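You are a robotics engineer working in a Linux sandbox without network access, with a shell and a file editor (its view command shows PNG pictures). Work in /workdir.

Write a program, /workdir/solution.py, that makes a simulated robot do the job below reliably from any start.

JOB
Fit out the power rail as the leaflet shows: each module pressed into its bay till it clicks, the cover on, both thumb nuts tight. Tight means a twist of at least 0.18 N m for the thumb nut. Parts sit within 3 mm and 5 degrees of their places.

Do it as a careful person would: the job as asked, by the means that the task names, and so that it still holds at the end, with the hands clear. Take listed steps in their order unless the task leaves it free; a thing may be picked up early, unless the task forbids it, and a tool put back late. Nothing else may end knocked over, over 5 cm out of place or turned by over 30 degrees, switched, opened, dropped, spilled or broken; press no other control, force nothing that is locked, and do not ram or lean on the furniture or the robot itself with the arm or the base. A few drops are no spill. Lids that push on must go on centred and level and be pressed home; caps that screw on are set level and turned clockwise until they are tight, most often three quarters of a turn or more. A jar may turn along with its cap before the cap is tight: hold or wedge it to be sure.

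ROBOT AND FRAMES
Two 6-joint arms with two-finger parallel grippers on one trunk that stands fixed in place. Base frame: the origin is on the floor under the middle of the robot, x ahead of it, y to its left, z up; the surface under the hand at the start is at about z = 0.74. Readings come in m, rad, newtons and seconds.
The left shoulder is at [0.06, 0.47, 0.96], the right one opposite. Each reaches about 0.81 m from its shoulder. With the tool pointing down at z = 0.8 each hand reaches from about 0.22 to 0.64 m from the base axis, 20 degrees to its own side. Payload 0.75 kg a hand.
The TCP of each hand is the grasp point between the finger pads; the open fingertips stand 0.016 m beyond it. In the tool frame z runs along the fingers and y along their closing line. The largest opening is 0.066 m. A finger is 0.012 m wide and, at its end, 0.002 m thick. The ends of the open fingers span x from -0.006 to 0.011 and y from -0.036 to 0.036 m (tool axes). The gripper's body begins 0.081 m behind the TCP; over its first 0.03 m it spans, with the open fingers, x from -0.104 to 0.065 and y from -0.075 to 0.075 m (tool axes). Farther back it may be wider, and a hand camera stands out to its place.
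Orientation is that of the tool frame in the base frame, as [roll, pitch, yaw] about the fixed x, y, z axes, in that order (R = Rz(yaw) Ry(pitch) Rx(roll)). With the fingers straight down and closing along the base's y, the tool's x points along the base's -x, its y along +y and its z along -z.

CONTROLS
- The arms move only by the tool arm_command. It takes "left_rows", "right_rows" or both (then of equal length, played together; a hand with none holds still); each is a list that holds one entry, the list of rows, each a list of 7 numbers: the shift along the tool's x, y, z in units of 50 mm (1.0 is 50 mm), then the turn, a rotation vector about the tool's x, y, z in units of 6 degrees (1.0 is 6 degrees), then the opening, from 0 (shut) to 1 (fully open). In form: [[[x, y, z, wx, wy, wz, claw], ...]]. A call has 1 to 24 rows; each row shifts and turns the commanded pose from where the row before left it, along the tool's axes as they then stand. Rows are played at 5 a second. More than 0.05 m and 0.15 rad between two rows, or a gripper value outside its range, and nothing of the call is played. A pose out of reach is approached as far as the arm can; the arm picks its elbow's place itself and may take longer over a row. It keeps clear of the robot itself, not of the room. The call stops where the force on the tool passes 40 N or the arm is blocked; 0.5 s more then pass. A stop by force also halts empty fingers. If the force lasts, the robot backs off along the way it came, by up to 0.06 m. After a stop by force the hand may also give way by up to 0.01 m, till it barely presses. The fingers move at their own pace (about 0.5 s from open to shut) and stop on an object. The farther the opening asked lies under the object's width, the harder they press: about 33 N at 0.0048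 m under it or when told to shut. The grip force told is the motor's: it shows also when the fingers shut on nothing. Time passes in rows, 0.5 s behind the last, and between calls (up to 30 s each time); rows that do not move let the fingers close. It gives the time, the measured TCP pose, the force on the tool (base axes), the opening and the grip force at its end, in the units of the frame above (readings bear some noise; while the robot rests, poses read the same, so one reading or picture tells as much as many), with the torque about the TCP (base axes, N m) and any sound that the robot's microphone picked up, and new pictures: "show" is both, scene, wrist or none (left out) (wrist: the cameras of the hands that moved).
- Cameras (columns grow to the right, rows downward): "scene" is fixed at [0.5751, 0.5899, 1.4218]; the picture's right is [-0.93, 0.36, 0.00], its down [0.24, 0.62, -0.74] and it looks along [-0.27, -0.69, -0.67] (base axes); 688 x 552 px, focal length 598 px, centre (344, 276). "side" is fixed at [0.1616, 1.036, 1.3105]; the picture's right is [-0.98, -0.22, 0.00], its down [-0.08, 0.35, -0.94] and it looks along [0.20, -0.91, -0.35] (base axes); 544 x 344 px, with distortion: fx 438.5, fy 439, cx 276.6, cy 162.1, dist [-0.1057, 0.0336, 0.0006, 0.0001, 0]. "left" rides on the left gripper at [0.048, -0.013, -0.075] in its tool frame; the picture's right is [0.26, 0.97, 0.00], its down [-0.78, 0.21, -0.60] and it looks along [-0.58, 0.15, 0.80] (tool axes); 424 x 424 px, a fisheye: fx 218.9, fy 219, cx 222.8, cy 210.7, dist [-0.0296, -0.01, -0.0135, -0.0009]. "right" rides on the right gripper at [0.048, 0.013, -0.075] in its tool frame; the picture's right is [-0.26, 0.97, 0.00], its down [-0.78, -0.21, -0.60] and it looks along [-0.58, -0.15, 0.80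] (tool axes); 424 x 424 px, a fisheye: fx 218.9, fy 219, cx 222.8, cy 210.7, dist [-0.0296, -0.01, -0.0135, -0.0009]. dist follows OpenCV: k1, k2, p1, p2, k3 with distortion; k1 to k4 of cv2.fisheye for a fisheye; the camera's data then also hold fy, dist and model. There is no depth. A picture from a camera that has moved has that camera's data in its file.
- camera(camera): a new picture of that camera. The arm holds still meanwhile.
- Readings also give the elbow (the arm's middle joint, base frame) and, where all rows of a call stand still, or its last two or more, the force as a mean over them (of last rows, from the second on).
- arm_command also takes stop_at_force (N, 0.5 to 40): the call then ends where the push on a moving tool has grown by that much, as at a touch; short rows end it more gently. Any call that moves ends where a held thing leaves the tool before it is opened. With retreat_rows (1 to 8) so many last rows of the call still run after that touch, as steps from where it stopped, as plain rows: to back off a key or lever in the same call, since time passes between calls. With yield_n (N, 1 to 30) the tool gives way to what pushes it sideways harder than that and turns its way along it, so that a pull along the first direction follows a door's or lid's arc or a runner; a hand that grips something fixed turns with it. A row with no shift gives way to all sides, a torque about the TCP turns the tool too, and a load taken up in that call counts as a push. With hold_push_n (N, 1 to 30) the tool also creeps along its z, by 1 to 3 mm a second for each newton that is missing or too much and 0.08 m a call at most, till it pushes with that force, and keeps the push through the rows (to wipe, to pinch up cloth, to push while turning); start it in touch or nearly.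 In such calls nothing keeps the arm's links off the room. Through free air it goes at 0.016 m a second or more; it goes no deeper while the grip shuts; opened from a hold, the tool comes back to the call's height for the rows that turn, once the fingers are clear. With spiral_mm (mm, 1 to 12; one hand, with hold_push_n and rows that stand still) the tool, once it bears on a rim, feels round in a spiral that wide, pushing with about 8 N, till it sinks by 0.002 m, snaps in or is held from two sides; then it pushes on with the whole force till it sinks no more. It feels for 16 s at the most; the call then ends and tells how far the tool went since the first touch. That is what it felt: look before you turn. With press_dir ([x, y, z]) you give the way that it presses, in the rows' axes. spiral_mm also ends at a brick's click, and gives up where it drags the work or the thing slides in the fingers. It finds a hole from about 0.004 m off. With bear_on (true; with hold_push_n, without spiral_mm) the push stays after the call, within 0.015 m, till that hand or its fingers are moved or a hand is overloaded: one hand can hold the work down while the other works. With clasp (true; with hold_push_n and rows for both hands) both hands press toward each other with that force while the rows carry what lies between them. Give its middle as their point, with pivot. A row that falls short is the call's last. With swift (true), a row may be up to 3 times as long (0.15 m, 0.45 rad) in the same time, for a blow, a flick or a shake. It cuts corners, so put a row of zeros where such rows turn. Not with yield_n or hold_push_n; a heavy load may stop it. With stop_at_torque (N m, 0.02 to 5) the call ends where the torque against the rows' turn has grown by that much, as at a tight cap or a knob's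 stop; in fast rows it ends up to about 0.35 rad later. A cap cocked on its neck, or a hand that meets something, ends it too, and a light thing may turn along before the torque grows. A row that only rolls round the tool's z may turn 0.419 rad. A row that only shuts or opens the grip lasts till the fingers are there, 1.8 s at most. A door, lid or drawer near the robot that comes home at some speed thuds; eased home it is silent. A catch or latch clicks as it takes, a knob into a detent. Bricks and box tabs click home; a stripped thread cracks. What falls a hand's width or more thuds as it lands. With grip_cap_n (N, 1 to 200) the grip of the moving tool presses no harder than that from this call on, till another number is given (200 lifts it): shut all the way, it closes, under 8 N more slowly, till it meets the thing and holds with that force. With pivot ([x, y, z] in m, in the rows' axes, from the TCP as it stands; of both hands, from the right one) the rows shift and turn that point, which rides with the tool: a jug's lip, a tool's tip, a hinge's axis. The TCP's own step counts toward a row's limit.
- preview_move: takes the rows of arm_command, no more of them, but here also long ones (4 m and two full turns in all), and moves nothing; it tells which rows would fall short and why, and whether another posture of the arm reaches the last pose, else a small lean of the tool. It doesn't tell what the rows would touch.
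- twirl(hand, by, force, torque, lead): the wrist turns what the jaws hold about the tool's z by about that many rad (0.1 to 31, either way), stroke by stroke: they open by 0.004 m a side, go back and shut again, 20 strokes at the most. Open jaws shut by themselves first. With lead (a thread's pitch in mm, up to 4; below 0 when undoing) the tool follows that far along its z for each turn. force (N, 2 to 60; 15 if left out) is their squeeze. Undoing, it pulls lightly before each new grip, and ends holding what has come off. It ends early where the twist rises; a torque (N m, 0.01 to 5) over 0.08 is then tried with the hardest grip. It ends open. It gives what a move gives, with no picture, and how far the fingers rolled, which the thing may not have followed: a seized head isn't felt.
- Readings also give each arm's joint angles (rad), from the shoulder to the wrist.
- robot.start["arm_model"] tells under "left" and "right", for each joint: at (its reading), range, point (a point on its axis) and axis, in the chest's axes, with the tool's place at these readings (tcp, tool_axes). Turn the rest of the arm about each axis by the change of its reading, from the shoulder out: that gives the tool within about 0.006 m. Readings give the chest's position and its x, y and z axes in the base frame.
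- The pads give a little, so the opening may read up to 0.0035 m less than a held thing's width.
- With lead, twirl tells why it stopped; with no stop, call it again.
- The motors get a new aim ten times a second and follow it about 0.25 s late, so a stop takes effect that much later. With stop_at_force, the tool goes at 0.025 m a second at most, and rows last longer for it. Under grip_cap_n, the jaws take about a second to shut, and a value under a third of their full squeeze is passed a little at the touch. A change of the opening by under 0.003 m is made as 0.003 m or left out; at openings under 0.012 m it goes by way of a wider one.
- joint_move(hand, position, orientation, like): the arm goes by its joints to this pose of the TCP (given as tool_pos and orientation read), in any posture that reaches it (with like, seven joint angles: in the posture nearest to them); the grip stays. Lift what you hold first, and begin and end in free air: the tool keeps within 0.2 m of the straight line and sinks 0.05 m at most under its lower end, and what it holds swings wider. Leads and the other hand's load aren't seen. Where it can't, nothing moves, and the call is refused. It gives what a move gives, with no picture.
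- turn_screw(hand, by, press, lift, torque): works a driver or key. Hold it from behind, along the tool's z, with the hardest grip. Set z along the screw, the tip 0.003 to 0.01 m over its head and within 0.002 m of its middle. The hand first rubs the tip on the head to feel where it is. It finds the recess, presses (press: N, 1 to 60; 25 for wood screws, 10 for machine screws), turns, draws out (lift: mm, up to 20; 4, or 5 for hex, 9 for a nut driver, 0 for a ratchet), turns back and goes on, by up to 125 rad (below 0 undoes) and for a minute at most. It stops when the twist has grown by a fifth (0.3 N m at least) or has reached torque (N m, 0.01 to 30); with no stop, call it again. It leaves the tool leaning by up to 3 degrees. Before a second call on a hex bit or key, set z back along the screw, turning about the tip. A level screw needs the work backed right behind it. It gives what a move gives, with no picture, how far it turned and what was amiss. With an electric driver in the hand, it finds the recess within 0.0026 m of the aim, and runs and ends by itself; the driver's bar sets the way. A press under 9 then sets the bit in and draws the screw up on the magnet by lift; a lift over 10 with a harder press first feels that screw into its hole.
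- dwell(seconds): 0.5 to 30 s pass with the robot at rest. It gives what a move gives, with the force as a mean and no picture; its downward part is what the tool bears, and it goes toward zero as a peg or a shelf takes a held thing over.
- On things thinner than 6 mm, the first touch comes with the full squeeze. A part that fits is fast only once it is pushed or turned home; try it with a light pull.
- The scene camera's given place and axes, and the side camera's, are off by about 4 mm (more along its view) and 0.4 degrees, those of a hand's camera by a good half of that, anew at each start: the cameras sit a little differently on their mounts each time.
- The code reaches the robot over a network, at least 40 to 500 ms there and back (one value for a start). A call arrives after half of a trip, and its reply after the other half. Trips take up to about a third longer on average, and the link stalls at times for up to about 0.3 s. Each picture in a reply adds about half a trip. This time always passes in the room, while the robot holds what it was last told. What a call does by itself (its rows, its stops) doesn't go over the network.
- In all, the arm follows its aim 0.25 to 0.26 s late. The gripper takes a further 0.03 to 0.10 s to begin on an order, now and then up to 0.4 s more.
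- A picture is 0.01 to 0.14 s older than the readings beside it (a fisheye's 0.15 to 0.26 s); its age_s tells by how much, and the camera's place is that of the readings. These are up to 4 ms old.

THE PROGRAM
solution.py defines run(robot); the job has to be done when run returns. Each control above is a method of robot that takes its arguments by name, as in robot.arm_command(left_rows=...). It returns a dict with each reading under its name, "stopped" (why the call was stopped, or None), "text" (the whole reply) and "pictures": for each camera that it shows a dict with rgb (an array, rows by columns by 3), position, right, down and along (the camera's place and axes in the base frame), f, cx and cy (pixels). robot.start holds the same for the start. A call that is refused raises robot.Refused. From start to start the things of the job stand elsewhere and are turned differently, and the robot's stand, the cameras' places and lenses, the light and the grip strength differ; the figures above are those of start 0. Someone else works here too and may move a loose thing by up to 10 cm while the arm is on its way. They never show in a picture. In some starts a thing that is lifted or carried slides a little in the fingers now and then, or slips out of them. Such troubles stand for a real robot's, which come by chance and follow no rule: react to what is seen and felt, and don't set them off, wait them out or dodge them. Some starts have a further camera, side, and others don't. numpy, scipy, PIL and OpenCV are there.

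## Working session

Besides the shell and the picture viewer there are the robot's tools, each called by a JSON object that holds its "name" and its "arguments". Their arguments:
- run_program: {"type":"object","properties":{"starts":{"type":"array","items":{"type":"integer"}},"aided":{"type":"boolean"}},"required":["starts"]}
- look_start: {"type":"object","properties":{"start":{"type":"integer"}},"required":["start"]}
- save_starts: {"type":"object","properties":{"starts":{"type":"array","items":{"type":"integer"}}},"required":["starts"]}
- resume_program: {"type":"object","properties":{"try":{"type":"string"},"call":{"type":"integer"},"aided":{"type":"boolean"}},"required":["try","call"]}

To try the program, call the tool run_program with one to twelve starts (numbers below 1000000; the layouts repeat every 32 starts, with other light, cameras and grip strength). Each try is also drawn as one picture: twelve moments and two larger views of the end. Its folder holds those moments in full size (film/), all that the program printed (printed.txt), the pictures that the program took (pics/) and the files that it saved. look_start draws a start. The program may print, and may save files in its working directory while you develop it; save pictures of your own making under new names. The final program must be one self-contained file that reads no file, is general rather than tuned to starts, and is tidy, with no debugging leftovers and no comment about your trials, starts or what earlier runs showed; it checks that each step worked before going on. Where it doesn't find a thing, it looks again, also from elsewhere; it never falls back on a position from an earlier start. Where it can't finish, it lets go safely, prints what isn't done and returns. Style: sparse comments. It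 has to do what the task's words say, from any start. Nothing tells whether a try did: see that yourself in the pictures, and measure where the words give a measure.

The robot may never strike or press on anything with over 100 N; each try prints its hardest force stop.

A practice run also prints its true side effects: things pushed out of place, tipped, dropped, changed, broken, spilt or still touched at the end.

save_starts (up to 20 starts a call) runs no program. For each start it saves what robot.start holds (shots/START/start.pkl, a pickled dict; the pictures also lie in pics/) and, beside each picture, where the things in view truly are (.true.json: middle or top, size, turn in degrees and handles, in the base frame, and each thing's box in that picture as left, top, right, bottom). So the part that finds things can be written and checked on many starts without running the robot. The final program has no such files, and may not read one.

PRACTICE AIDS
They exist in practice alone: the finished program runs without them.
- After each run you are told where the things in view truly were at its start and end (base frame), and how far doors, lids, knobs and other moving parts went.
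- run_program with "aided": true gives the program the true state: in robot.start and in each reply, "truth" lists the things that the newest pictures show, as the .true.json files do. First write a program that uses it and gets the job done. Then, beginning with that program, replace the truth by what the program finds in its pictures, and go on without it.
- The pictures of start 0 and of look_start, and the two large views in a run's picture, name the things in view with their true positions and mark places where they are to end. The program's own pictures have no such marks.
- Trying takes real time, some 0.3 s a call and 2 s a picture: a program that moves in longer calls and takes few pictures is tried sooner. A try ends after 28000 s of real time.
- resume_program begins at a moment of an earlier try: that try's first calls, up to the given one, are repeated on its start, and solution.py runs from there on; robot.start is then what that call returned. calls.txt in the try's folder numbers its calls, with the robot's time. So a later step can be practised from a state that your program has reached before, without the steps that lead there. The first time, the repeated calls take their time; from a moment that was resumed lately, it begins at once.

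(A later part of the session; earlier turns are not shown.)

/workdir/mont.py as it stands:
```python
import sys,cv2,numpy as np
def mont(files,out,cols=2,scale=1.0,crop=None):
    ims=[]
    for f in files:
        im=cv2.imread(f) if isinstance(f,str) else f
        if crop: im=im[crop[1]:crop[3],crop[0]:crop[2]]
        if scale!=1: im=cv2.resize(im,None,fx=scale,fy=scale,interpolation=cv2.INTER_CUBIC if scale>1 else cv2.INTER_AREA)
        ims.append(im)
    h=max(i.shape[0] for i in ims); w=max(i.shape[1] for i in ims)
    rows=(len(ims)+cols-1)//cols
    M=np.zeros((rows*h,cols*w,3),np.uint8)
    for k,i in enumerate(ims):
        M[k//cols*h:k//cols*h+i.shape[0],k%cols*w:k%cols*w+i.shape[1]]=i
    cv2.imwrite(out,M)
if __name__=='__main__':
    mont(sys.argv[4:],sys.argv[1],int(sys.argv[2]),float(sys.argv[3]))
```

```bash
cd /workdir && cat src/88_nuts* src/90_run*; cat tr.sh kv.py dev.py exp/n7.py
```

```text
    # ------------------------------------------------------------ the nuts

    SPREAD = 42 * MM

    def make_room(self, nut):
        """Moves a nut that could not well be taken once the rail is full."""
        found = apply(inv(self.rail.T), nut.centre)
        if abs(found[0]) > 0.2 or abs(found[1]) > 0.1:
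            return
        self.find(nut)
        goal = self.rail.T @ pose(np.array([STUDS[int(found[0] > 0)], 0, STUD_TOP]) * MM)
        shape, self.rail.shape = self.rail.shape, CLOSED
        later = Plan(self, nut, goal)
        self.rail.shape = shape
        if later.first_grasp()[0] > Plan(self, nut, goal).first_grasp()[0] + 0.9:
            arm, _ = self.take(nut, goal)
            self.put_down(arm, *later.best_rest(arm)[1:])

    def arc(self, arm, terrain, axis, tool):
        """The best clockwise run of the tool round an upright axis: its worth, first heading and span."""
        step = 5 * DEG
        tools = axis @ pose(axes=spin(Z, -step * np.arange(108))) @ tool
        costs = bother(arm, terrain, tools, self.SPREAD)
        costs[1:][np.abs(np.diff(arm.angles(tools), axis=0)).max(1) > 0.35] = np.inf
        runs = [(first, costs[first:first + count]) for first in range(72) for count in range(1, 35)]
        return max((math.log(len(run)) - 0.5 * run.mean() - 0.3 * run.max(), -step * first, step * (len(run) - 1))
                   for first, run in runs)

    def stroke(self, arm, centre, span):
        """Turns the hand clockwise round the centre."""
        path = turned(arm.T, np.outer(np.linspace(0, -span, math.ceil(span / 0.14) + 1), Z), centre)
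        arm.bear(path, -1.5 * Z, apply(inv(arm.T), centre))

    def steps_round(self, arm, centre, span):
        return turned(arm.T, np.outer(-np.arange(7 * DEG, span, 7 * DEG), Z), centre)

    def idle_twist(self, arm, centre, span):
        """What the twist reads in a stroke through the air."""
        twists = []
        for T in self.steps_round(arm, centre, min(span, 45 * DEG)):
            arm.follow(T)
            twists.append(arm.twist)
        note("   idle", np.array(twists))  # DEV
        return np.median(twists)

    def felt_stroke(self, arm, centre, span, idle):
        """A stroke in short steps that ends a little after the twist has risen. Tells the greatest twist."""
        point, twists = apply(inv(arm.T), centre), []
        for T in self.steps_round(arm, centre, span):
            finished = arm.bear(T, -1.5 * Z, point)
            twists.append(arm.twist - idle)
            if not finished or max(twists[:-4], default=0) > 0.15:
                break
        note("   twists", np.array(twists), arm.gap * 1e3)  # DEV
        return max(twists)

    def feel_onto_stud(self, arm, top, way):
        """Rests the held nut on the stud beside its hole, then slides it to and fro. Tells whether it sank."""
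        across = unit((top @ inv(arm.grip))[:3, 1] * [1, 1, 0]) * way

        def tool(height, along, aside=0.0):
            return shifted(top, (Z * height + across * along + np.cross(Z, across) * aside) * MM) @ inv(arm.grip)

        def height():
            return (arm.T[2, 3] - tool(0, 0)[2, 3]) / MM

        def bear(*marks):
            marks = [arm.T, *marks]
            arm.bear(np.concatenate([arm.line(a, b, 0.8 * MM) for a, b in zip(marks, marks[1:])]), -2.5 * Z, place(arm.grip))
            note("   feel", offset(arm.T, tool(0, 0)) * U, arm.force)  # DEV

        arm.go(tool(3, -3.5), 4 * MM)
        arm.settle(tool(3, -3.5), MM, 2)
        note("   start", offset(arm.T, tool(0, 0)) * U, arm.force, across)  # DEV
        bear(tool(-1.5, -3.5))
        bear(tool(height() - 1, -3.5))
        rest, along = height(), -2.5
        for aside in (0, 1.2, -1.2, 2.4, -2.4):
            bear(tool(height() - 1, along, aside), tool(height() - 1, -along, aside))
            along = -along
            if height() < rest - 1.2:
                bear(tool(height() - 1, 0, aside))
                return height() < rest - 1.9
        return False

    def start_nut(self, nut, home):
        """Sets the nut on its stud and gives it a first turn."""
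        top = shifted(home, Z * (STUD_TOP * MM - home[2, 3]))
        arm = self.fetch(nut, self.rail.T @ top)
        _, heading, span = self.arc(arm, self.terrain(), self.rail.T @ top, inv(arm.grip))
        note("first arc", heading / DEG, span / DEG, "lean", 180 - tilt(arm.grip) / DEG)  # DEV
        top = top @ pose(axes=spin(Z, heading))
        self.travel(arm, self.rail.T @ shifted(top, Z * 12 * MM) @ inv(arm.grip))
        for way in SIDES * 2:
            sank = self.feel_onto_stud(arm, self.measure(arm) @ top, way)
            rail = self.measure(arm)
            miss = place(inv(rail) @ arm.T @ arm.grip) - place(top)
            note("   on stud", sank, miss * 1e3, tilt(arm.T @ arm.grip) / DEG)  # DEV
            if miss[2] < (-2 if sank else -4) * MM and norm(miss[:2]) < (5 if sank else 3) * MM:
                break
            if not self.lift(arm, 14 * MM):
                break
        else:
            raise Trouble("the thumb nut does not go onto its stud")
        upright = rail @ shifted(top, Z * miss[2])
        arm.bear(upright @ inv(arm.grip), -1.5 * Z, place(arm.grip))
        arm.load, nut.T, nut.seat = None, upright, shifted(top, -Z * 3.5 * MM)
        self.stroke(arm, nut.centre, span)
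        arm.open(self.SPREAD)
        arm.go(shifted(arm.T, Z * 25 * MM))

    def height_on_stud(self, arm, nut, home):
        """How far the nut stands above the cover."""
        picture = arm.shoot()
        rail = self.find_rail(picture)
        others = self.things(nut)
        fit = refit(picture, NUT, rail @ nut.seat, leeway((1, 1, 1.5), 2), others)
        miss = place(inv(rail) @ fit.T) - place(home)
        note("nut", fit.score, fit.count, miss * 1e3, tilt(inv(rail) @ fit.T) / DEG)  # DEV
        keep(picture, nut, fit, others, "nut")  # DEV
        if fit.score < 0.4 or norm(miss[:2]) > 3 * MM:
            raise Trouble("the thumb nut is not on its stud")
        nut.seat = shifted(home, Z * max(miss[2], 0))
        nut.T = pose(place(fit.T), self.rail.T[:3, :3])
        return miss[2]

    def screw_down(self, nut, home):
        """Runs the nut down stroke by stroke, and on till the fingers have slipped on it under a firm twist."""
        terrain, tools = self.terrain(nut), shifted(nut.grasps()[0], Z * MM)
        tools = tools[(tools[:, 0, 2] > -0.01) & (tools[:, 2, 2] < -0.7)]
        choices = [(self.arc(arm, terrain, self.rail.T @ home, tool), arm, tool) for arm in self.arms for tool in tools]
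        (_, heading, span), arm, tool = max(choices, key=lambda choice: choice[0])
        note("arc", arm.side, heading / DEG, span / DEG, "lean", 180 - tilt(tool) / DEG)  # DEV
        if span < 20 * DEG:
            raise Trouble("no hand can turn the thumb nut")

        def around(turn, lift):
            return pose(place(nut.T) + Z * lift * MM, self.rail.T[:3, :3] @ spin(Z, heading - turn)) @ tool

        def swing_back():
            turn = apart(arm.T, around(0, 0))[1]
            arm.follow(around(np.linspace(turn, 0, math.ceil(turn / 0.14) + 1), 6))

        self.take_turn(arm)
        arm.open(self.SPREAD)
        self.travel(arm, around(0, 20))
        idle, firm = self.idle_twist(arm, nut.centre, span), 0
        for _ in range(math.ceil(8 * 2 * math.pi / span) + 4):
            swing_back()
            height = self.height_on_stud(arm, nut, home)
            arm.go(around(0, 0), 4 * MM)
            arm.settle(around(0, 0), 2.2 * MM, 2)
            note("   at", offset(arm.T, around(0, 0)) * U)  # DEV
            arm.open(0)
            gripped = abs(arm.gap - nut.width + 1.5 * MM) < 2.5 * MM
            if gripped and height > 0.6 * MM:
                self.stroke(arm, nut.centre, span)
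            elif gripped:
                twist = self.felt_stroke(arm, nut.centre, span, idle)
                firm += int(twist > TIGHT + 0.03) + int(twist > TIGHT + 0.1)
            note("   stroke", arm.twist, firm, offset(arm.T, around(apart(arm.T, around(0, 0))[1], 0))[:3] * 1e3, arm.gap * 1e3)  # DEV
            gripped = gripped and arm.gap > 20 * MM
            arm.open(self.SPREAD)
            if not gripped:
                raise Trouble("the fingers do not hold the thumb nut")
            if firm >= 3:
                arm.go(shifted(arm.T, Z * 25 * MM))
                return
        raise Trouble("the thumb nut does not come tight")

    def fit_nut(self, stud):
        home = pose(np.array([stud, 0, BLOCK + COVER_TOP]) * MM)
        nut = self.part_for("thumb nut", home)
        if not self.sits(nut, home):
            self.start_nut(nut, home)
        self.screw_down(nut, home)

    # ------------------------------------------------------------ going on after trouble

    def withdraw(self):
        """Lifts the hands and puts down what they hold. What has slipped out is taken to lie right below."""
        for part in self.things(self.rail, self.leaflet):
            if part.seat is None:
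                drop = self.terrain(part).headroom(apply(part.T, part.shape.edges[:, 0]), 0)
                part.T = shifted(part.T, -Z * max(drop, 0))
        for arm in self.arms:
            if arm.T[2, 3] < BOARD_TOP + 0.12 and not self.lift(arm, 40 * MM) and arm.load:
                self.let_go(arm, arm.load.opening)
            if arm.load:
                self.put_aside(arm)
            arm.open(max(arm.gap, self.SPREAD))

    def attempt(self, step, *arguments):
        self.setbacks = 0
        for tries_left in range(7, -1, -1):
            try:
                if tries_left < 7:
                    self.withdraw()
                    self.look_at_rail()
                return step(*arguments)
            except Trouble as trouble:
                note("TROUBLE", trouble)  # DEV
                if not tries_left:
                    raise
                print(f"Trying again, as {trouble}.")
                self.setbacks += 1

    def prepare(self):
        for part in self.parts:
            if part.T is None:
                self.seek(part)
        self.bring_rail_near()
        for part in self.parts:
            if isinstance(part, Nut):
                self.make_room(part)

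    def stand_back(self):
        """Leaves the hands empty and clear. What cannot be put aside is lowered till it touches."""
        try:
            self.withdraw()
        except Trouble:
            for arm in self.arms:
                if arm.load:
                    arm.load = None
                    arm.go(shifted(arm.T, Z * (BOARD_TOP + 10 * MM - arm.T[2, 3])), 6 * MM, free=False, stop_at_force=12)
                    arm.open(WIDEST)
                    arm.go(shifted(arm.T, Z * 60 * MM))
        for arm in self.arms if self.leaflet else ():
            self.park(arm)


def run(robot):
    fitter = Fitter(robot)
    todo = [(f"the {colour} module of bay {k + 1}", fitter.fit_module, colour, BAYS[k]) for k, colour in enumerate(ORDER)]
    todo += [("the cover", fitter.fit_cover), ("the left thumb nut", fitter.fit_nut, STUDS[0]),
             ("the right thumb nut", fitter.fit_nut, STUDS[1])]
    try:
        fitter.survey()
        fitter.attempt(fitter.prepare)
        checkpoint(fitter, "survey")  # DEV
        while todo:
            fitter.attempt(*todo[0][1:])
            todo.pop(0)
            checkpoint(fitter, f"done{7 - len(todo)}")  # DEV
        print("The modules are home, the cover is on and both thumb nuts are tight.")
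    except (Trouble, robot.Refused) as trouble:
        print(f"Stopped, as {trouble}. Not done: {', '.join(step[0] for step in todo)}.")
    try:
        fitter.stand_back()
    except (Trouble, robot.Refused) as trouble:
        print(f"The hands are not back at rest, as {trouble}.")
#!/bin/bash
# tr.sh run lo hi [extra pattern to drop]
grep -v "^ *[0-9]* *\(rib \[\|boss \|surprise\|tally\|kit \|${4:-zzz}\)" runs/$1/trace.txt | awk -v a=$2 -v b=$3 '$1>=a && $1<=b' | cut -c1-${W:-190}
"""kv.py run [first last] : draws kept fits"""
from lib import *
def kept(run):
    log=pickle.load(open(f'runs/{run}/log.pkl','rb')); out=[]
    for k in pickle.load(open(f'runs/{run}/kept.pkl','rb')):
        i=k['call']
        while log[i][0]!='camera': i-=1
        shot=list(log[i][2]['pictures'].values())[0]; p=Picture({**shot,'rgb':cv2.imdecode(shot['rgb'],1)})
        p.T,p.tool,p.mask=k['cam'],k['tool'],cv2.imdecode(k['mask'],0); k['pic']=p; k['i']=i; out.append(k)
    return out
SH={**MODULES,'nut':NUT,'rail':RAIL,'cover':COVER,'leaflet':LEAFLET,'closed':CLOSED,**{f'rail{n}':with_modules(n) for n in range(1,5)}}
if __name__=='__main__':
    run=sys.argv[1]; lo,hi=(int(sys.argv[2]),int(sys.argv[3])) if len(sys.argv)>3 else (0,9999)
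    by={}
    for k in kept(run):
        if lo<=k['i']<=hi: by.setdefault(k['i'],[]).append(k)
    ims=[]; sc=float(sys.argv[4]) if len(sys.argv)>4 else 1
    for i,ks in by.items():
        im=draw(ks[0]['pic'],[(SH[k['kind']],k['T']) for k in ks],sc,others=[O(SH[n],T) for n,T in ks[-1]['others'] if n in SH and n not in [k['kind'] for k in ks]],mask=False)[:int(330*sc)]
        cv2.putText(im,f"{i} "+' '.join(f"{k['tag']} {k['score']:.2f}" for k in ks),(2,im.shape[0]-6),0,.5,(255,255,255),1); ims.append(im)
    mont(ims,'v/a.png',min(len(ims),int(4/sc)))


# ---- development harness
import pickle, time, traceback, os, sys
np.set_printoptions(precision=2, suppress=True, linewidth=200)
U = np.array([1e3] * 3 + [1 / DEG] * 3)
exec(open('/workdir/devnote.py').read())
class Recorder:
    def __init__(s, robot):
        s.robot, s.start, s.Refused, s.log, s.t = robot, robot.start, robot.Refused, [], time.time()
        s.log.append(('start', {}, s.slim(robot.start))); s.inside = s.base = 0
    def slim(s, r):
        r = dict(r)
        r['pictures'] = {k: {**p, 'rgb': cv2.imencode('.png', np.asarray(p['rgb']))[1]} for k, p in r.get('pictures', {}).items() if k in ('left', 'right')}
        return r
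    def __getattr__(s, name):
        if name.startswith('__'): raise AttributeError(name)
        def call(**kw):
            t = time.time(); r = getattr(s.robot, name)(**kw); s.inside += time.time() - t
            s.log.append((name, kw, s.slim(r)))
            if name == 'camera' and r.get('truth'):
                note('  TRUE', *[f"{t['name'][-6:]} {t.get('centre')} {t.get('yaw'), t.get('tilt')}" for t in r['truth'] if t['name'] in ('thumb nut', 'power rail')])
            if r.get('stopped'): note('  STOP', r['stopped'][:200])
            for l in r.get('text', '').split('\n'):
                if not l.startswith(('left', 'right', 'clock', 'chest')) and 'stops so far' not in l and l.strip() and name != 'camera' and l not in str(r.get('stopped')): note('  TEXT', l[:200])
            return r
        return call
def checkpoint(b, label):
    d = dict(closed=b.rail.shape is CLOSED, fitted=4 - sum(isinstance(p, Module) for p in b.parts), call=len(REC.log) - 1 + REC.base, start={k: v for k, v in REC.start.items() if k != 'pictures'}, pics=REC.log[0][2]['pictures'], board=b.board,
             things=[{k: v for k, v in vars(t).items() if k != 'shape'} for t in (b.rail, b.cover, b.leaflet, *b.parts)],
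             arms=[{**{k: v for k, v in vars(a).items() if k not in ('robot', 'chain', 'load', 'reply')}, 'reply': {k: v for k, v in a.reply.items() if k != 'pictures'},
                    'load': a.load and [b.cover, *b.parts].index(a.load) + 1} for a in b.arms])
    pickle.dump(d, open(f'ck_{label}.pkl', 'wb')); note('CHECKPOINT', label)
def restore(cls, robot, file):
    d = pickle.load(open('/workdir/runs/' + file, 'rb'))
    robot.start = {**d['start'], 'pictures': {k: {**p, 'rgb': cv2.imdecode(p['rgb'], 1)} for k, p in d['pics'].items()}}; robot.base = d['call']
    robot.log[0] = ('start', {}, robot.slim(robot.start))
    b = cls(robot); b.board = d['board']
    things = [Thing('', CLOSED if d.get('closed') else RAIL, None), Cover(), Thing('', LEAFLET, None)] + [Nut() if 'nut' in t['name'] else Module(t['name'].split()[0]) for t in d['things'][3:]]
    for t, v in zip(things, d['things']): vars(t).update(v)
    if not d.get('closed'): things[0].shape = with_modules(d.get('fitted', 0))
    b.rail, b.cover, b.leaflet, *b.parts = things
    for a, v in zip(b.arms, d['arms']): vars(a).update(v); a.load = v['load'] and [b.cover, *b.parts][v['load'] - 1]
    return b
_run = run
def run(robot):
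    global REC, TRACE
    REC = Recorder(robot); TRACE = open('trace.txt', 'w')
    try: _run(REC)
    except Exception: print(traceback.format_exc()[-900:]); note(traceback.format_exc())
    print('calls', len(REC.log) - 1, 'pictures', sum(e[0] == 'camera' for e in REC.log), 'real', round(time.time() - REC.t), 'in calls', round(REC.inside), 'cpu', round(time.process_time()), 'clock', [e[2]['clock'] for e in REC.log if 'clock' in e[2]][-1])
    pickle.dump(REC.log, open('log.pkl', 'wb')); pickle.dump(KEPT, open('kept.pkl', 'wb'))
def resume(cls, robot, run, label, call):
    """The checkpoint's knowledge, with the arms as they are after the given call."""
    b = restore(cls, robot, f'{run}/ck_{label}.pkl'); robot.base = call
    log = pickle.load(open(f'/workdir/runs/{run}/log.pkl', 'rb'))[:call + 1]
    for a in b.arms:
        a.reply = log[0][2]; a.command = a.reading()
        for n, kw, r in log[1:]:
            if n == 'camera': continue
            a.reply = {k: v for k, v in r.items() if k != 'pictures'}
            for row in kw.get(a.side + '_rows', [[]])[0]:
                a.command = a.command @ pose(np.array(row[:3]) * .05, rot(np.array(row[3:6]) * 6 * DEG)); a.claw = row[6]
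            if r['stopped'] and a.side + '_rows' in kw: a.command = a.reading()
    return b


def run(robot):
    f = resume(Fitter, robot, '025_start65', 'survey', 49)
    red = [p for p in f.parts if p.name == 'red module'][0]
    red.T = red.poses(np.array([.546, -.392, .762]), FACES[5])
    f.find(red)
    f.drag(red)
    f.attempt(f.fit_module, 'red', BAYS[0])
    nut = [p for p in f.parts if isinstance(p, Nut) and p.T[1, 3] < 0][0]
    f.find(nut)
    f.drag(nut)
    f.drag(nut)
    f.find(f.cover)
    f.drag(f.cover)
    f.stand_back()
```

```bash
cd /workdir && W=170 ./tr.sh 028_start72 300 560 "rail \|feel\|stroke\|   at \|twists" | head -120
```

```text
 300    cover [0.38 -2.95 59.8 0.33 -7.61 61.3] [-7.40 -5.60 3.10]
 301 grip 0.71 0.71 189.14 [0.11 0.07 -0.11 0.11 -0.20 0.10] [-0.02 -0.10 0.05 0.02 -0.09 0.01] gap 44.50
 301    heights [59.6 61.6]
 304 grip 0.64 0.64 189.09 [0.01 -0.07 -0.01 0.01 -0.02 0.01] [0.01 0.01 -0.01 -0.00 0.01 0.00] gap 44.50
 305    start [-0.06 0.93 65.6 -0.13 0.87 71.6] [2.00 2.60 0.80]
 306    cover [0.81 0.63 55.9 0.63 0.64 65.5] [1.50 2.90 1.30]
 307    cover [0.74 0.18 56.5 0.74 -0.42 56.8] [-7.90 -5.20 -0.20]
 308 grip 0.66 0.66 189.14 [0.05 0.06 -0.03 -0.02 0.05 -0.00] [0.01 0.01 -0.02 0.00 0.03 0.00] gap 44.50
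 308    heights [56.5 56.8]
 315 cover seat 0.65 233.58 [-0.38 -0.08 -0.50 -0.39 -0.60 0.59]
 315 CHECKPOINT done5
 317 sight thumb nut 0.64 46.93 contrast 0.68 (330.3 152.5 747.5 tilt 89.3 yaw 82.9) moved [1.15 -3.57 -1.25]
 317 plan thumb nut left 1.11 lean 37.50 closing [0.00 1.00 0.00] rests 3840
 321 sight thumb nut 0.71 62.89 contrast 1.18 (329.0 155.9 750.0 tilt 90.4 yaw 109.8) moved [-1.34 3.44 2.51]
 325 at grasp [-0.10 -0.94 15.0 -0.44 -0.02 0.06] [-1.00 4.40 2.60]
 326 gap 17.90 [0.64 -1.87 16.6 -0.09 -0.46 -0.34] [-2.38 3.95 9.02]
 328 plan thumb nut left 0.31 lean 37.50 closing [0.00 1.00 0.00] rests 3840
 331 sight thumb nut 0.75 61.97 contrast 1.30 (329.6 153.6 749.8 tilt 91.1 yaw 130.6) moved [0.69 -2.38 -0.16]
 335 at grasp [0.58 -1.38 13.7 -0.07 -0.03 -0.02] [-0.90 2.50 2.90]
 336 gap 19.40 [2.03 -2.20 15.3 0.00 -0.54 -0.21] [-2.57 3.16 10.7]
 338 plan thumb nut left 0.45 lean 37.50 closing [0.00 1.00 0.00] rests 3840
 341 sight thumb nut 0.70 63.62 contrast 1.13 (328.9 151.2 750.6 tilt 90.0 yaw 87.7) moved [-0.73 -2.33 0.76]
 345 at grasp [-0.23 -0.59 14.0 0.20 -0.18 -0.00] [-0.80 2.30 3.90]
 346 gap 18.80 [0.70 -0.93 14.9 0.34 -0.58 -0.10] [-3.18 3.76 10.3]
 348 plan thumb nut left 0.85 lean 37.50 closing [0.00 1.00 0.00] rests 3840
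 351 sight thumb nut 0.75 63.91 contrast 1.14 (329.6 149.8 750.1 tilt 91.7 yaw 144.1) moved [0.68 -1.43 -0.45]
 355 at grasp [0.95 1.08 15.1 0.44 -0.29 -0.07] [-1.90 4.10 3.30]
 356 gap 17.10 [2.35 0.43 16.9 0.61 -0.79 0.06] [-1.44 4.50 7.34]
 358 TROUBLE the thumb nut cannot be taken
 359    lift [2.38 -3.67 43.4 -0.62 -0.44 0.27] [-1.00 0.20 -4.30]
 367 sight thumb nut 0.57 38.17 contrast 0.85 (329.8 144.4 753.0 tilt 90.2 yaw 95.9) moved [0.19 -5.45 2.84]
 367 plan thumb nut left 1.40 lean 37.50 closing [0.00 1.00 0.00] rests 3840
 371 sight thumb nut 0.74 64.15 contrast 1.20 (329.2 143.1 750.2 tilt 89.0 yaw 50.5) moved [-0.59 -1.27 -2.78]
 375 at grasp [2.56 -0.68 13.9 -0.02 -0.48 -0.11] [-0.50 1.60 2.00]
 376 gap 18.40 [3.91 -1.42 15.6 0.09 -0.93 -0.31] [-1.82 3.45 10.3]
 378 plan thumb nut left 1.61 lean 37.50 closing [0.00 1.00 0.00] rests 3840
 381 sight thumb nut 0.64 63.19 contrast 1.07 (328.9 141.4 750.2 tilt 91.2 yaw 134.1) moved [-0.33 -1.66 -0.01]
 385 at grasp [3.94 4.93 11.2 0.22 0.42 0.95] [-0.50 3.50 2.40]
 386 gap 23.00 [4.16 4.05 11.3 0.15 0.30 0.86] [-1.11 2.92 3.77]
 388 grip 0.58 0.58 51.56 [-1.10 -0.32 0.57 -0.08 -0.01 -0.06] [-0.28 0.06 0.24 0.01 -1.33 0.00] gap 22.80
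 388 next 0.00 4.08
 388 first arc -145.00 65.00 lean 37.79
 391 grip 0.52 0.67 49.93 [0.47 0.72 -1.29 0.11 0.06 0.08] [1.95 -0.36 -1.70 -0.03 9.71 -0.02] gap 21.90
 394    start [-3.48 -2.01 -1.89 0.13 0.14 -0.31] [-6.80 3.30 13.8] [0.82 0.57 -0.00]
 395   STOP stopped in row 2 (left hand): the force on the tool passed its limit at 40 N (the readings are from after the stop); the commanded pose is now the measured on
 395 TROUBLE the thumb nut slipped out
 396    lift [2.73 -2.01 56.4 -1.00 -1.36 0.13] [-0.30 -0.60 -3.50]
 404 sight thumb nut 0.45 37.87 contrast 0.08 (506.7 88.7 813.9 tilt 59.9 yaw 9.1) moved [1.82 4.30 -1.12]
 404 SEEK thumb nut
 406 thumb nut candidate [334.5 131.4 760.0] 1 0.25 17.64 0.25 (336.1 130.3 763.3 tilt 77.4 yaw 178.5)
 406 thumb nut candidate [613.4 -137.7 760.0] 1 0.30 7.74 0.02 (610.9 -140.8 759.6 tilt 131.5 yaw 160.8)
 406 thumb nut candidate [551.0 246.5 760.0] 1 0.27 10.84 0.27 (551.8 251.8 760.8 tilt 44.7 yaw 98.4)
 406 thumb nut candidate [402.2 59.1 760.0] 1 0.59 18.00 0.21 (404.3 62.3 746.0 tilt 80.7 yaw -139.0)
 406 thumb nut candidate [338.5 127.4 794.0] 1 0.36 18.48 0.25 (341.9 115.4 792.3 tilt 80.4 yaw 13.6)
 406 thumb nut candidate [581.5 -113.6 794.0] 1 0.35 8.06 0.08 (576.0 -118.6 797.2 tilt 131.8 yaw -138.6)
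 406 thumb nut candidate [526.9 214.6 794.0] 1 0.29 15.20 0.14 (522.4 220.5 792.6 tilt 44.9 yaw -171.8)
 406 thumb nut candidate [302.9 223.5 794.0] 1 0.27 14.36 0.02 (313.6 216.0 798.4 tilt 134.6 yaw 71.5)
 408 sight thumb nut 0.28 35.47 contrast -0.09 (338.6 108.2 790.2 tilt 70.9 yaw -142.7) moved [-3.29 -7.28 -2.15]
 410 thumb nut candidate [401.5 -132.9 760.0] 1 0.47 11.39 0.26 (408.9 -138.2 759.3 tilt 37.5 yaw -10.4)
 410 thumb nut candidate [402.2 59.1 760.0] 2 0.46 42.50 0.24 (407.8 55.1 749.9 tilt 66.4 yaw 74.4)
 410 thumb nut candidate [334.5 131.4 760.0] 1 0.26 16.52 0.25 (336.4 126.1 766.0 tilt 76.5 yaw -88.8)
 410 thumb nut candidate [613.4 -137.7 760.0] 2 0.34 19.26 0.10 (620.6 -142.2 764.0 tilt 54.1 yaw -86.1)
 413 sight thumb nut 0.51 37.56 contrast 0.28 (401.1 -140.3 761.3 tilt 74.9 yaw -36.5) moved [-7.71 -2.08 1.95]
 413 plan thumb nut left inf lean 172.50 closing [0.00 1.00 0.00] rests 3840
 413 fingertips right 0.00 0.00 0.00
 413 DRAG thumb nut [401.1 -140.3 775.3] [-17.5 -30.3 0.00] [0.24 0.21 0.00 0.00 0.00 0.59 1.00 0.41 0.00 0.00 0.00 0.14]
 416    dragged [-21.9 -34.4 -19.3 -1.57 1.77 0.33] [5.40 5.00 -2.60]
 421 sight thumb nut 0.28 36.58 contrast 0.05 (379.4 -166.1 766.1 tilt 127.7 yaw -17.4) moved [0.19 8.58 4.85]
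 421 SEEK thumb nut
 424 thumb nut candidate [404.9 -264.9 760.0] 1 0.78 22.80 0.84 (405.7 -268.1 752.2 tilt 1.6 yaw -62.7)
 426 sight thumb nut 0.84 52.31 contrast 1.00 (405.9 -264.7 757.5 tilt 0.6 yaw 177.0) moved [0.25 3.38 5.24]
 426 plan thumb nut right 0.71 lean 37.50 closing [0.00 1.00 0.00] rests 2304
 429 sight thumb nut 0.87 43.65 contrast 0.94 (404.4 -263.8 757.2 tilt 2.3 yaw -63.0) moved [-1.55 0.87 -0.25]
 433 at grasp [-0.38 0.49 -1.08 -0.11 -0.21 -0.16] [5.50 1.80 -3.50]
 434 gap 24.90 [-0.18 0.29 -1.09 -0.11 -0.21 -0.16] [5.16 1.15 -0.90]
 436 grip 0.72 0.71 38.63 [0.14 -0.25 -0.21 -0.06 0.09 -0.04] [0.08 0.02 0.01 0.00 0.29 0.00] gap 24.90
 436 next 0.41 3.02
 436 first arc -20.00 15.00 lean 37.21
 438 grip 0.79 0.80 38.77 [-0.20 -0.01 -0.04 0.00 -0.28 0.00] [-0.11 0.04 -0.11 -0.03 -0.64 -0.02] gap 24.90
 441    start [3.07 0.73 5.41 0.65 0.17 0.07] [6.20 8.30 9.40] [-0.94 0.35 0.00]
 448 grip 0.74 0.80 38.91 [0.01 0.01 -0.09 0.04 -0.16 0.03] [0.51 -0.10 1.69 -0.01 4.71 -0.01] gap 24.90
 448    on stud False [-3.23 -0.77 3.09] 4.33
 449    lift [3.60 -2.23 15.3 -0.39 -0.27 -0.39] [9.50 9.30 -2.10]
 450 grip 0.82 0.82 35.35 [-0.05 -0.01 0.04 -0.01 -0.05 -0.01] [-0.06 0.00 -0.07 0.00 -0.36 0.00] gap 24.90
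 453    start [-4.14 -3.55 2.08 -0.44 -0.28 -0.13] [0.30 2.30 -3.70] [0.93 -0.36 -0.00]
 461 grip 0.81 0.79 35.48 [0.15 0.05 -0.58 -0.00 -0.32 -0.00] [-0.28 0.03 -0.65 0.01 -2.17 0.01] gap 24.90
 461    on stud False [3.52 -3.00 -2.02] 0.19
 462    lift [-1.37 -6.66 4.19 -1.09 0.63 0.21] [2.60 2.70 -4.00]
 466 arc left -235.00 150.00 lean 30.00
 476    idle [0.08 0.12 0.07 0.06 0.09 0.08]
 478 nut 0.16 64.92 [0.08 -0.21 4.51] 0.42
 478 TROUBLE the thumb nut is not on its stud
 479    lift [0.86 -0.56 39.9 0.13 -0.05 -0.54] [-0.60 0.50 -3.30]
 487 sight thumb nut 0.46 60.88 contrast 1.03 (508.3 71.6 815.7 tilt 97.7 yaw -150.7) moved [-0.57 -11.3 -4.82]
 487 SEEK thumb nut
 489 thumb nut candidate [606.3 82.3 760.0] 1 0.49 17.89 0.76 (610.7 81.0 751.2 tilt 34.4 yaw 125.0)
 491 sight thumb nut 0.73 49.20 contrast 0.78 (619.6 81.9 746.3 tilt 4.8 yaw 157.3) moved [8.94 0.85 -4.92]
 491 plan thumb nut left inf lean 172.50 closing [0.00 1.00 0.00] rests 2304
 491 fingertips left 1.18 50.00 35.00
 491 DRAG thumb nut [619.6 81.9 752.3] [-17.5 30.3 0.00] [1.00 1.00 1.00 0.45 0.00 0.00 0.00 0.00 0.00 0.45 1.00 1.00]
 494    dragged [-16.9 23.2 1.27 -0.89 -0.92 -0.31] [8.90 -7.40 8.30]
 498 sight thumb nut 0.69 52.17 contrast 0.80 (603.0 106.0 746.9 tilt 2.5 yaw -40.3) moved [0.24 0.89 0.59]
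 498 plan thumb nut left 1.15 lean 30.00 closing [0.00 1.00 0.00] rests 2304
 502 sight thumb nut 0.89 43.70 contrast 0.61 (602.4 105.4 746.6 tilt 0.9 yaw 129.7) moved [-0.60 -0.59 -0.29]
 506 at grasp [-0.47 0.93 -0.55 -0.12 -0.01 0.02] [-8.10 4.30 5.90]
 507 gap 24.90 [-0.19 0.94 -0.56 -0.06 -0.08 0.08] [-5.82 4.16 3.22]
 509 grip 0.81 0.82 34.61 [-0.16 0.17 -0.27 0.03 -0.02 0.03] [-0.44 0.02 -0.66 -0.02 -2.67 -0.03] gap 24.90
 509 next 0.00 3.02
 509 first arc -55.00 70.00 lean 30.12
 512 grip 0.87 0.87 34.74 [0.46 -0.04 -1.03 0.02 -0.14 -0.06] [0.10 -0.01 -0.05 -0.04 0.24 0.05] gap 24.90
 515    start [1.49 -1.79 -1.50 0.40 0.46 -0.06] [-3.80 9.30 2.80] [-0.56 0.83 -0.00]
 520 grip 0.50 0.86 34.09 [1.77 -0.60 -2.42 -0.10 0.07 -0.06] [-3.56 0.55 -0.36 0.04 -21.8 0.02] gap 24.30
 520 TROUBLE the rail is not where it was
 521    lift [-3.35 0.92 33.5 0.27 1.17 0.13] [-0.20 0.60 -4.10]
 523 put down (380.9 -20.8 759.3 tilt 0.2 yaw 169.8) [-1.47 -1.38 -0.40 0.26 0.06 -0.15] [-5.50 8.40 7.60]
 534 sight thumb nut 0.86 51.88 contrast 0.90 (376.5 -20.6 757.4 tilt 0.8 yaw 169.8) moved [-4.43 0.22 -1.81]
 534 plan thumb nut left 0.27 lean 15.00 closing [0.00 1.00 0.00] rests 2304
 538 sight thumb nut 0.81 59.65 contrast 0.98 (376.0 -21.5 756.5 tilt 0.9 yaw -0.2) moved [-0.45 -0.95 -0.90]
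 542 at grasp [0.21 -0.63 -0.42 -0.04 0.04 0.14] [5.50 -10.0 -2.60]
 543 gap 24.90 [-0.61 0.05 -0.53 0.13 0.22 0.30] [1.30 -2.35 -0.41]
```

```bash
cd /workdir && cat runs/028_start72/printed.txt | head -30; ls runs/028_start72; cat lib.py devnote.py | head -80
```

```text
Trying again, as the white module does not go into its bay.
Trying again, as the cover slipped out.
Trying again, as the thumb nut cannot be taken.
Trying again, as the thumb nut slipped out.
Trying again, as the thumb nut is not on its stud.
Trying again, as the rail is not where it was.
The modules are home, the cover is on and both thumb nuts are tight.
calls 988 pictures 143 real 2425 in calls 2314 cpu 100 clock 1688.9
calls.txt
ck_done1.pkl
ck_done2.pkl
ck_done3.pkl
ck_done4.pkl
ck_done5.pkl
ck_done6.pkl
ck_done7.pkl
ck_survey.pkl
film
film.png
kept.pkl
log.pkl
pics
printed.txt
solution.py
trace.txt
import glob,json,pickle,sys,time,os
open('/tmp/all.py','w').write(''.join(open(_f).read() for _f in sorted(glob.glob('/workdir/src/*.py')))); exec(compile(open('/tmp/all.py').read(),'/tmp/all.py','exec'))
from mont import mont
np.set_printoptions(precision=2,suppress=True,linewidth=200)
U=np.array([1e3]*3+[1/DEG]*3)
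exec(open('/workdir/devnote.py').read())
def loadpic(f):
    d=json.load(open(f.replace('.png','.json'))); d['rgb']=cv2.imread(f)[:,:,::-1].copy(); return d
def logpics(run):
    return [e for e in pickle.load(open(run+'/log.pkl','rb')) if e['tag'].startswith('pic')]
def read(r,h): return pose(r[h+'_tool_pos'],Rotation.from_euler('xyz',r[h+'_orientation']).as_matrix())
class O:
    def __init__(s,shape,T): s.shape,s.T=shape,T
def draw(p,items,scale=2,crop=None,others=(),gamma=1,mask=True):
    im=cv2.resize(np.uint8(255*(p.rgb[:,:,::-1].clip(0,255)/255)**gamma),None,fx=scale,fy=scale,interpolation=cv2.INTER_CUBIC)
    if mask: cv2.drawContours(im,cv2.findContours(cv2.resize(p.mask,None,fx=scale,fy=scale,interpolation=0),cv2.RETR_LIST,cv2.CHAIN_APPROX_SIMPLE)[0],-1,(0,160,255),1)
    for sh,T in items:
        e=p.visible(sh,T,[O(*o) for o in items if o[1] is not T]+list(others))
        if not len(e): continue
        at,n=p.trace(e,T); off,st=p.steps(at,n,e[:,3],2)
        for a,o,s in zip(at,off,st):
            c=(0,255,0) if abs(o)<0.7 and s>0.3 else (255,0,255)
            cv2.circle(im,tuple(np.round(((a+0.5)*scale-0.5)*16).astype(int)),16,c,-1,cv2.LINE_AA,4)
    if crop is not None:
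        u,v,r=crop; im=cv2.getRectSubPix(im,(int(2*r*scale),)*2,(float(u*scale),float(v*scale)))
    return im
def bundle(build,g,free,obs,reaches=(5,4,3,3,2,2,2,1.5,1.5),slack=[.02]*3+[.1]*3):
    """obs: [picture,T,key,others]; build(g,key) -> shape with the same number of points"""
    g=dict(g); n=len(free)
    for reach in reaches:
        blocks=[]; cache={}
        for p,T,key,others in obs:
            if key not in cache: cache[key]=build(g,key),[build({**g,k:g[k]+0.02},key) for k in free]
            sh,shs=cache[key]
            eye=apply(inv(T),place(p.T)); al=sh.outline(eye); e=p.visible(sh,T,others)
            ix=[int(np.argmin(np.abs(al-r).sum((1,2)))) for r in e]
            J,off,tr=p.equations(e,T,reach)
            def dd(s):
                o=s.outline(eye)
                return (((o[ix][:,0]-e[:,0])@T[:3,:3].T)*J[:,:3]).sum(1)/0.02 if len(o)==len(al) else np.zeros(len(e))
            blocks.append((J,np.stack([dd(s) for s in shs],1),off,tr))
        dg=np.zeros(n); dp=[np.zeros(6) for _ in obs]
        for it in range(4):
            A=np.eye(n)/4; b=np.zeros(n); keep=[]; res=[]
            for (J,Jg,off,tr),d in zip(blocks,dp):
                miss=off-J@d-Jg@dg; w=tr/(1+(miss/(0.4*reach))**2)**2; res.append(miss[tr>.5])
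                Hpp=np.linalg.inv((J.T*w)@J+np.diag(1/np.square(slack))); Hpg=(J.T*w)@Jg; bp=(J.T*w)@off
                A+=(Jg.T*w)@Jg-Hpg.T@Hpp@Hpg; b+=(Jg.T*w)@off-Hpg.T@Hpp@bp; keep.append((Hpp,Hpg,bp))
            dg=np.linalg.solve(A,b); dp=[H@(bp-Hg@dg) for H,Hg,bp in keep]
        for k,d in zip(free,dg): g[k]+=d
        for o,d in zip(obs,dp): o[1]=nudged(o[1],d)
    sd=np.sqrt(np.diag(np.linalg.inv(A)))*.4
    print('median miss',np.median(np.abs(np.concatenate(res))))
    print(', '.join(f'{k}={g[k]:.2f}({s:.2f})' for k,s in zip(free,sd)))
    return g
class End(BaseException): pass
class Replay:
    class Refused(Exception): pass
    def __init__(s,run,verbose=False):
        s.log=pickle.load(open(f'/workdir/runs/{run}/log.pkl','rb')); s.i=0; s.start=s.fat(s.log[0][2])
    @staticmethod
    def fat(r):
        r=dict(r); r['pictures']={k:{**p,'rgb':cv2.imdecode(p['rgb'],1)} for k,p in r['pictures'].items()}; return r
    def __getattr__(s,name):
        if name.startswith('__'): raise AttributeError(name)
        def call(**kw):
            if name=='camera':
                while s.i+1<len(s.log) and s.log[s.i+1][0]!='camera': s.i+=1
            if s.i+1>=len(s.log): raise End()
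            if s.log[s.i+1][0]!=name: return s.fat([e for e in s.log[:s.i+1] if e[0]!='camera'][-1][2])
            s.i+=1; return s.fat(s.log[s.i][2])
        return call
def truth(start):
    th={}
    for f in glob.glob(f'/workdir/shots/{start%32}/pics/*.true.json'):
        for t in json.load(open(f))['things']: th[(t['name'],tuple(t['centre']))]=t
    return list(th.values())
def fmt(a):
    if isinstance(a, (float, np.floating)): return f'{a:.2f}'
    if isinstance(a, np.ndarray): return '[' + ' '.join(f'{v:.2f}' if abs(v) < 10 else f'{v:.1f}' for v in a.ravel()) + ']'
```

```bash
cd /workdir && W=170 ./tr.sh 028_start72 543 1000 "rail 0.[789]\|stroke\|   at \|twists\|nut 0.[6789]" | head -120
```

```text
 543 gap 24.90 [-0.61 0.05 -0.53 0.13 0.22 0.30] [1.30 -2.35 -0.41]
 545 grip 0.75 0.78 44.16 [-0.44 0.19 -0.17 0.01 0.39 -0.00] [0.57 -0.01 -0.62 0.04 1.90 -0.01] gap 24.90
 545 next 0.00 3.02
 545 first arc -240.00 140.00 lean 15.17
 547 grip 0.70 0.78 44.14 [0.14 0.03 -0.22 0.02 0.46 -0.00] [0.59 -0.06 -0.60 0.02 1.84 -0.01] gap 24.90
 550    start [-2.14 2.96 2.93 0.20 -0.17 -0.06] [8.80 -9.00 -2.40] [0.50 -0.87 0.00]
 551    feel [-1.52 4.25 -0.75 0.24 0.17 -0.10] [2.00 -5.30 13.3]
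 552    feel [-1.42 4.05 -0.65 0.24 0.17 -0.10] [-5.20 5.60 8.10]
 553   STOP stopped in row 9 (left hand): the force on the tool passed its limit at 40 N (the readings are from after the stop); the commanded pose is now the measured on
 553    feel [0.99 1.06 -2.63 -0.00 0.18 0.31] [3.60 -2.70 -0.90]
 554    feel [1.08 0.99 -3.07 0.21 0.03 0.06] [-1.40 3.10 4.10]
 555 grip 0.30 0.67 43.97 [-0.55 -0.21 -0.12 -0.05 0.14 0.01] [0.57 0.25 0.79 -0.00 4.43 0.00] gap 24.90
 555 rail 0.61 119.14 [-0.95 0.29 0.35 -0.14 0.04 0.06]
 555    on stud True [-1.10 2.12 -4.43] 4.56
 559 arc left -235.00 150.00 lean 30.00
 568    idle [0.05 0.08 0.05 0.08 0.10 0.05]
 570 rail 0.66 134.81 [-0.63 0.26 -0.67 -0.26 -0.05 0.77]
 576 rail 0.63 134.81 [0.27 0.05 0.56 -0.27 -0.07 -0.02]
 582 rail 0.63 134.74 [-0.74 0.31 -0.68 -0.21 0.11 0.41]
 589 rail 0.62 134.80 [0.02 -0.23 0.57 -0.30 -0.05 0.11]
 595 rail 0.64 134.81 [-0.32 -0.55 -0.11 -0.36 -0.04 0.15]
 601 rail 0.59 134.82 [-0.29 -0.05 0.92 -0.18 0.07 0.20]
 607 rail 0.65 135.81 [0.23 0.76 -0.85 -0.24 0.07 -0.10]
 613 rail 0.66 134.82 [-0.60 0.13 0.42 -0.20 0.10 -0.07]
 621 rail 0.66 137.84 [-0.19 0.60 -0.14 -0.26 0.22 0.29]
 629 rail 0.55 134.83 [0.33 -1.05 -0.36 -0.29 -0.08 -0.09]
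 635 rail 0.55 134.86 [-1.43 0.16 1.00 -0.19 0.27 0.64]
 661 rail 0.63 135.87 [0.72 0.16 -0.94 -0.28 -0.06 -0.35]
 689 rail 0.61 134.82 [-1.08 0.06 -0.09 -0.31 -0.14 0.20]
 716 rail 0.64 128.85 [-1.23 0.40 -0.27 -0.38 -0.14 0.86]
 748 CHECKPOINT done6
 751 sight thumb nut 0.41 39.84 contrast 0.02 (344.6 -221.0 769.3 tilt 72.8 yaw 147.4) moved [-0.21 -4.24 9.99]
 751 SEEK thumb nut
 753 thumb nut candidate [374.2 51.2 760.0] 1 0.49 10.84 0.24 (364.4 52.4 758.3 tilt 140.5 yaw -18.8)
 753 thumb nut candidate [456.1 -469.1 760.0] 1 0.57 16.78 0.42 (461.1 -479.1 750.6 tilt 11.4 yaw 9.1)
 753 thumb nut candidate [389.4 -144.8 760.0] 1 0.47 16.04 0.29 (404.1 -141.7 762.5 tilt 67.4 yaw -89.1)
 753 thumb nut candidate [580.9 -261.6 760.0] 1 0.23 9.62 0.02 (588.3 -258.9 772.7 tilt 33.9 yaw 58.8)
 756 sight thumb nut 0.55 39.00 contrast 0.26 (367.4 63.6 770.1 tilt 109.4 yaw 67.9) moved [3.00 11.2 11.8]
 756 plan thumb nut right 4.27 lean 135.00 closing [0.00 1.00 0.00] rests 3724
 760 sight thumb nut 0.59 33.95 contrast 0.26 (366.4 59.6 746.9 tilt 87.5 yaw -179.0) moved [-1.02 -3.99 -23.2]
 760 plan thumb nut left inf lean 172.50 closing [0.00 1.00 0.00] rests 3724
 760 fingertips right 0.08 150.00 15.00
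 760 DRAG thumb nut [366.4 59.6 760.9] [-17.5 -30.3 0.00] [1.00 0.41 0.00 0.00 0.00 0.10 0.15 0.17 0.00 0.00 0.00 0.59]
 763    dragged [-16.7 -29.2 -10.2 -0.00 -0.11 0.10] [6.50 9.10 5.50]
 768 sight thumb nut 0.35 36.61 contrast -0.19 (353.9 24.8 747.1 tilt 77.8 yaw -145.2) moved [4.19 -5.59 0.23]
 768 SEEK thumb nut
 770 thumb nut candidate [442.2 54.9 760.0] 1 0.64 25.92 0.91 (449.6 54.8 749.4 tilt 177.2 yaw -139.4)
 772 sight thumb nut 0.68 55.77 contrast 0.91 (449.9 54.8 751.7 tilt 178.3 yaw 128.6) moved [0.33 0.04 2.27]
 772 plan thumb nut left 5.19 lean 135.00 closing [0.00 1.00 0.00] rests 3724
 776 sight thumb nut 0.62 64.95 contrast 0.89 (449.4 56.9 751.7 tilt 173.6 yaw 0.7) moved [-0.57 2.13 -0.03]
 780 at grasp [1.00 -0.68 0.90 0.08 -0.28 -0.19] [1.30 -4.10 3.90]
 781 gap 24.50 [0.30 -1.29 0.90 0.08 -0.28 -0.25] [1.84 -1.18 4.92]
 783 grip 0.44 0.60 66.48 [-0.26 -0.31 -0.33 -0.01 -0.15 -0.01] [-1.11 0.57 0.57 0.01 7.89 0.01] gap 24.50
 783 next inf 4.37
 786 put down (380.6 -100.8 762.2 tilt 90.0 yaw 179.4) [1.18 -0.95 -0.08 0.13 -0.14 -0.07] [-4.70 7.70 4.90]
 789 plan thumb nut right 0.11 lean 37.50 closing [0.00 1.00 0.00] rests 3724
 794 sight thumb nut 0.77 60.59 contrast 0.83 (376.9 -97.4 762.7 tilt 90.4 yaw -60.6) moved [-3.64 3.45 0.44]
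 797 at grasp [0.74 0.43 0.17 0.25 0.07 -0.23] [-2.40 -1.00 2.30]
 798 gap 24.90 [1.14 0.11 0.15 0.29 0.21 -0.16] [-3.58 -1.47 3.01]
 800 grip 0.47 0.53 36.85 [0.10 0.02 -1.19 0.02 -0.06 0.01] [1.03 0.02 1.71 0.00 6.95 0.00] gap 24.90
 800 next 0.00 3.00
 800 first arc -75.00 85.00 lean 37.26
 803 grip 0.74 0.82 38.50 [-0.43 -0.25 1.32 -0.05 -0.10 -0.04] [0.42 -0.15 1.72 -0.01 4.38 -0.00] gap 24.90
 806    start [1.48 -3.02 2.89 0.23 0.02 -0.13] [-0.80 -0.30 -3.00] [-0.31 0.95 0.00]
 807    feel [0.20 -2.17 -2.30 -0.02 -0.05 0.19] [1.70 0.50 1.80]
 808    feel [0.31 -2.35 -2.59 -0.01 -0.05 0.07] [-0.40 0.70 4.90]
 809    feel [-0.12 0.03 -5.44 -0.30 0.19 -0.06] [-3.20 -4.50 2.50]
 810    feel [0.15 0.06 -5.65 -0.16 0.12 -0.11] [-3.50 -1.10 8.00]
 811 grip 0.76 0.76 35.19 [0.01 0.16 -0.93 0.02 -0.08 0.01] [0.01 0.01 -0.08 0.00 -0.16 0.00] gap 24.70
 811    on stud True [0.26 0.01 -4.57] 0.23
 815 arc right -85.00 165.00 lean 0.00
 823    idle [0.03 0.03 0.04 0.04 0.03 0.06]
 984 CHECKPOINT done7
 986    lift [0.46 -1.10 40.3 -0.18 0.00 -0.10] [0.50 0.90 -3.50]
```

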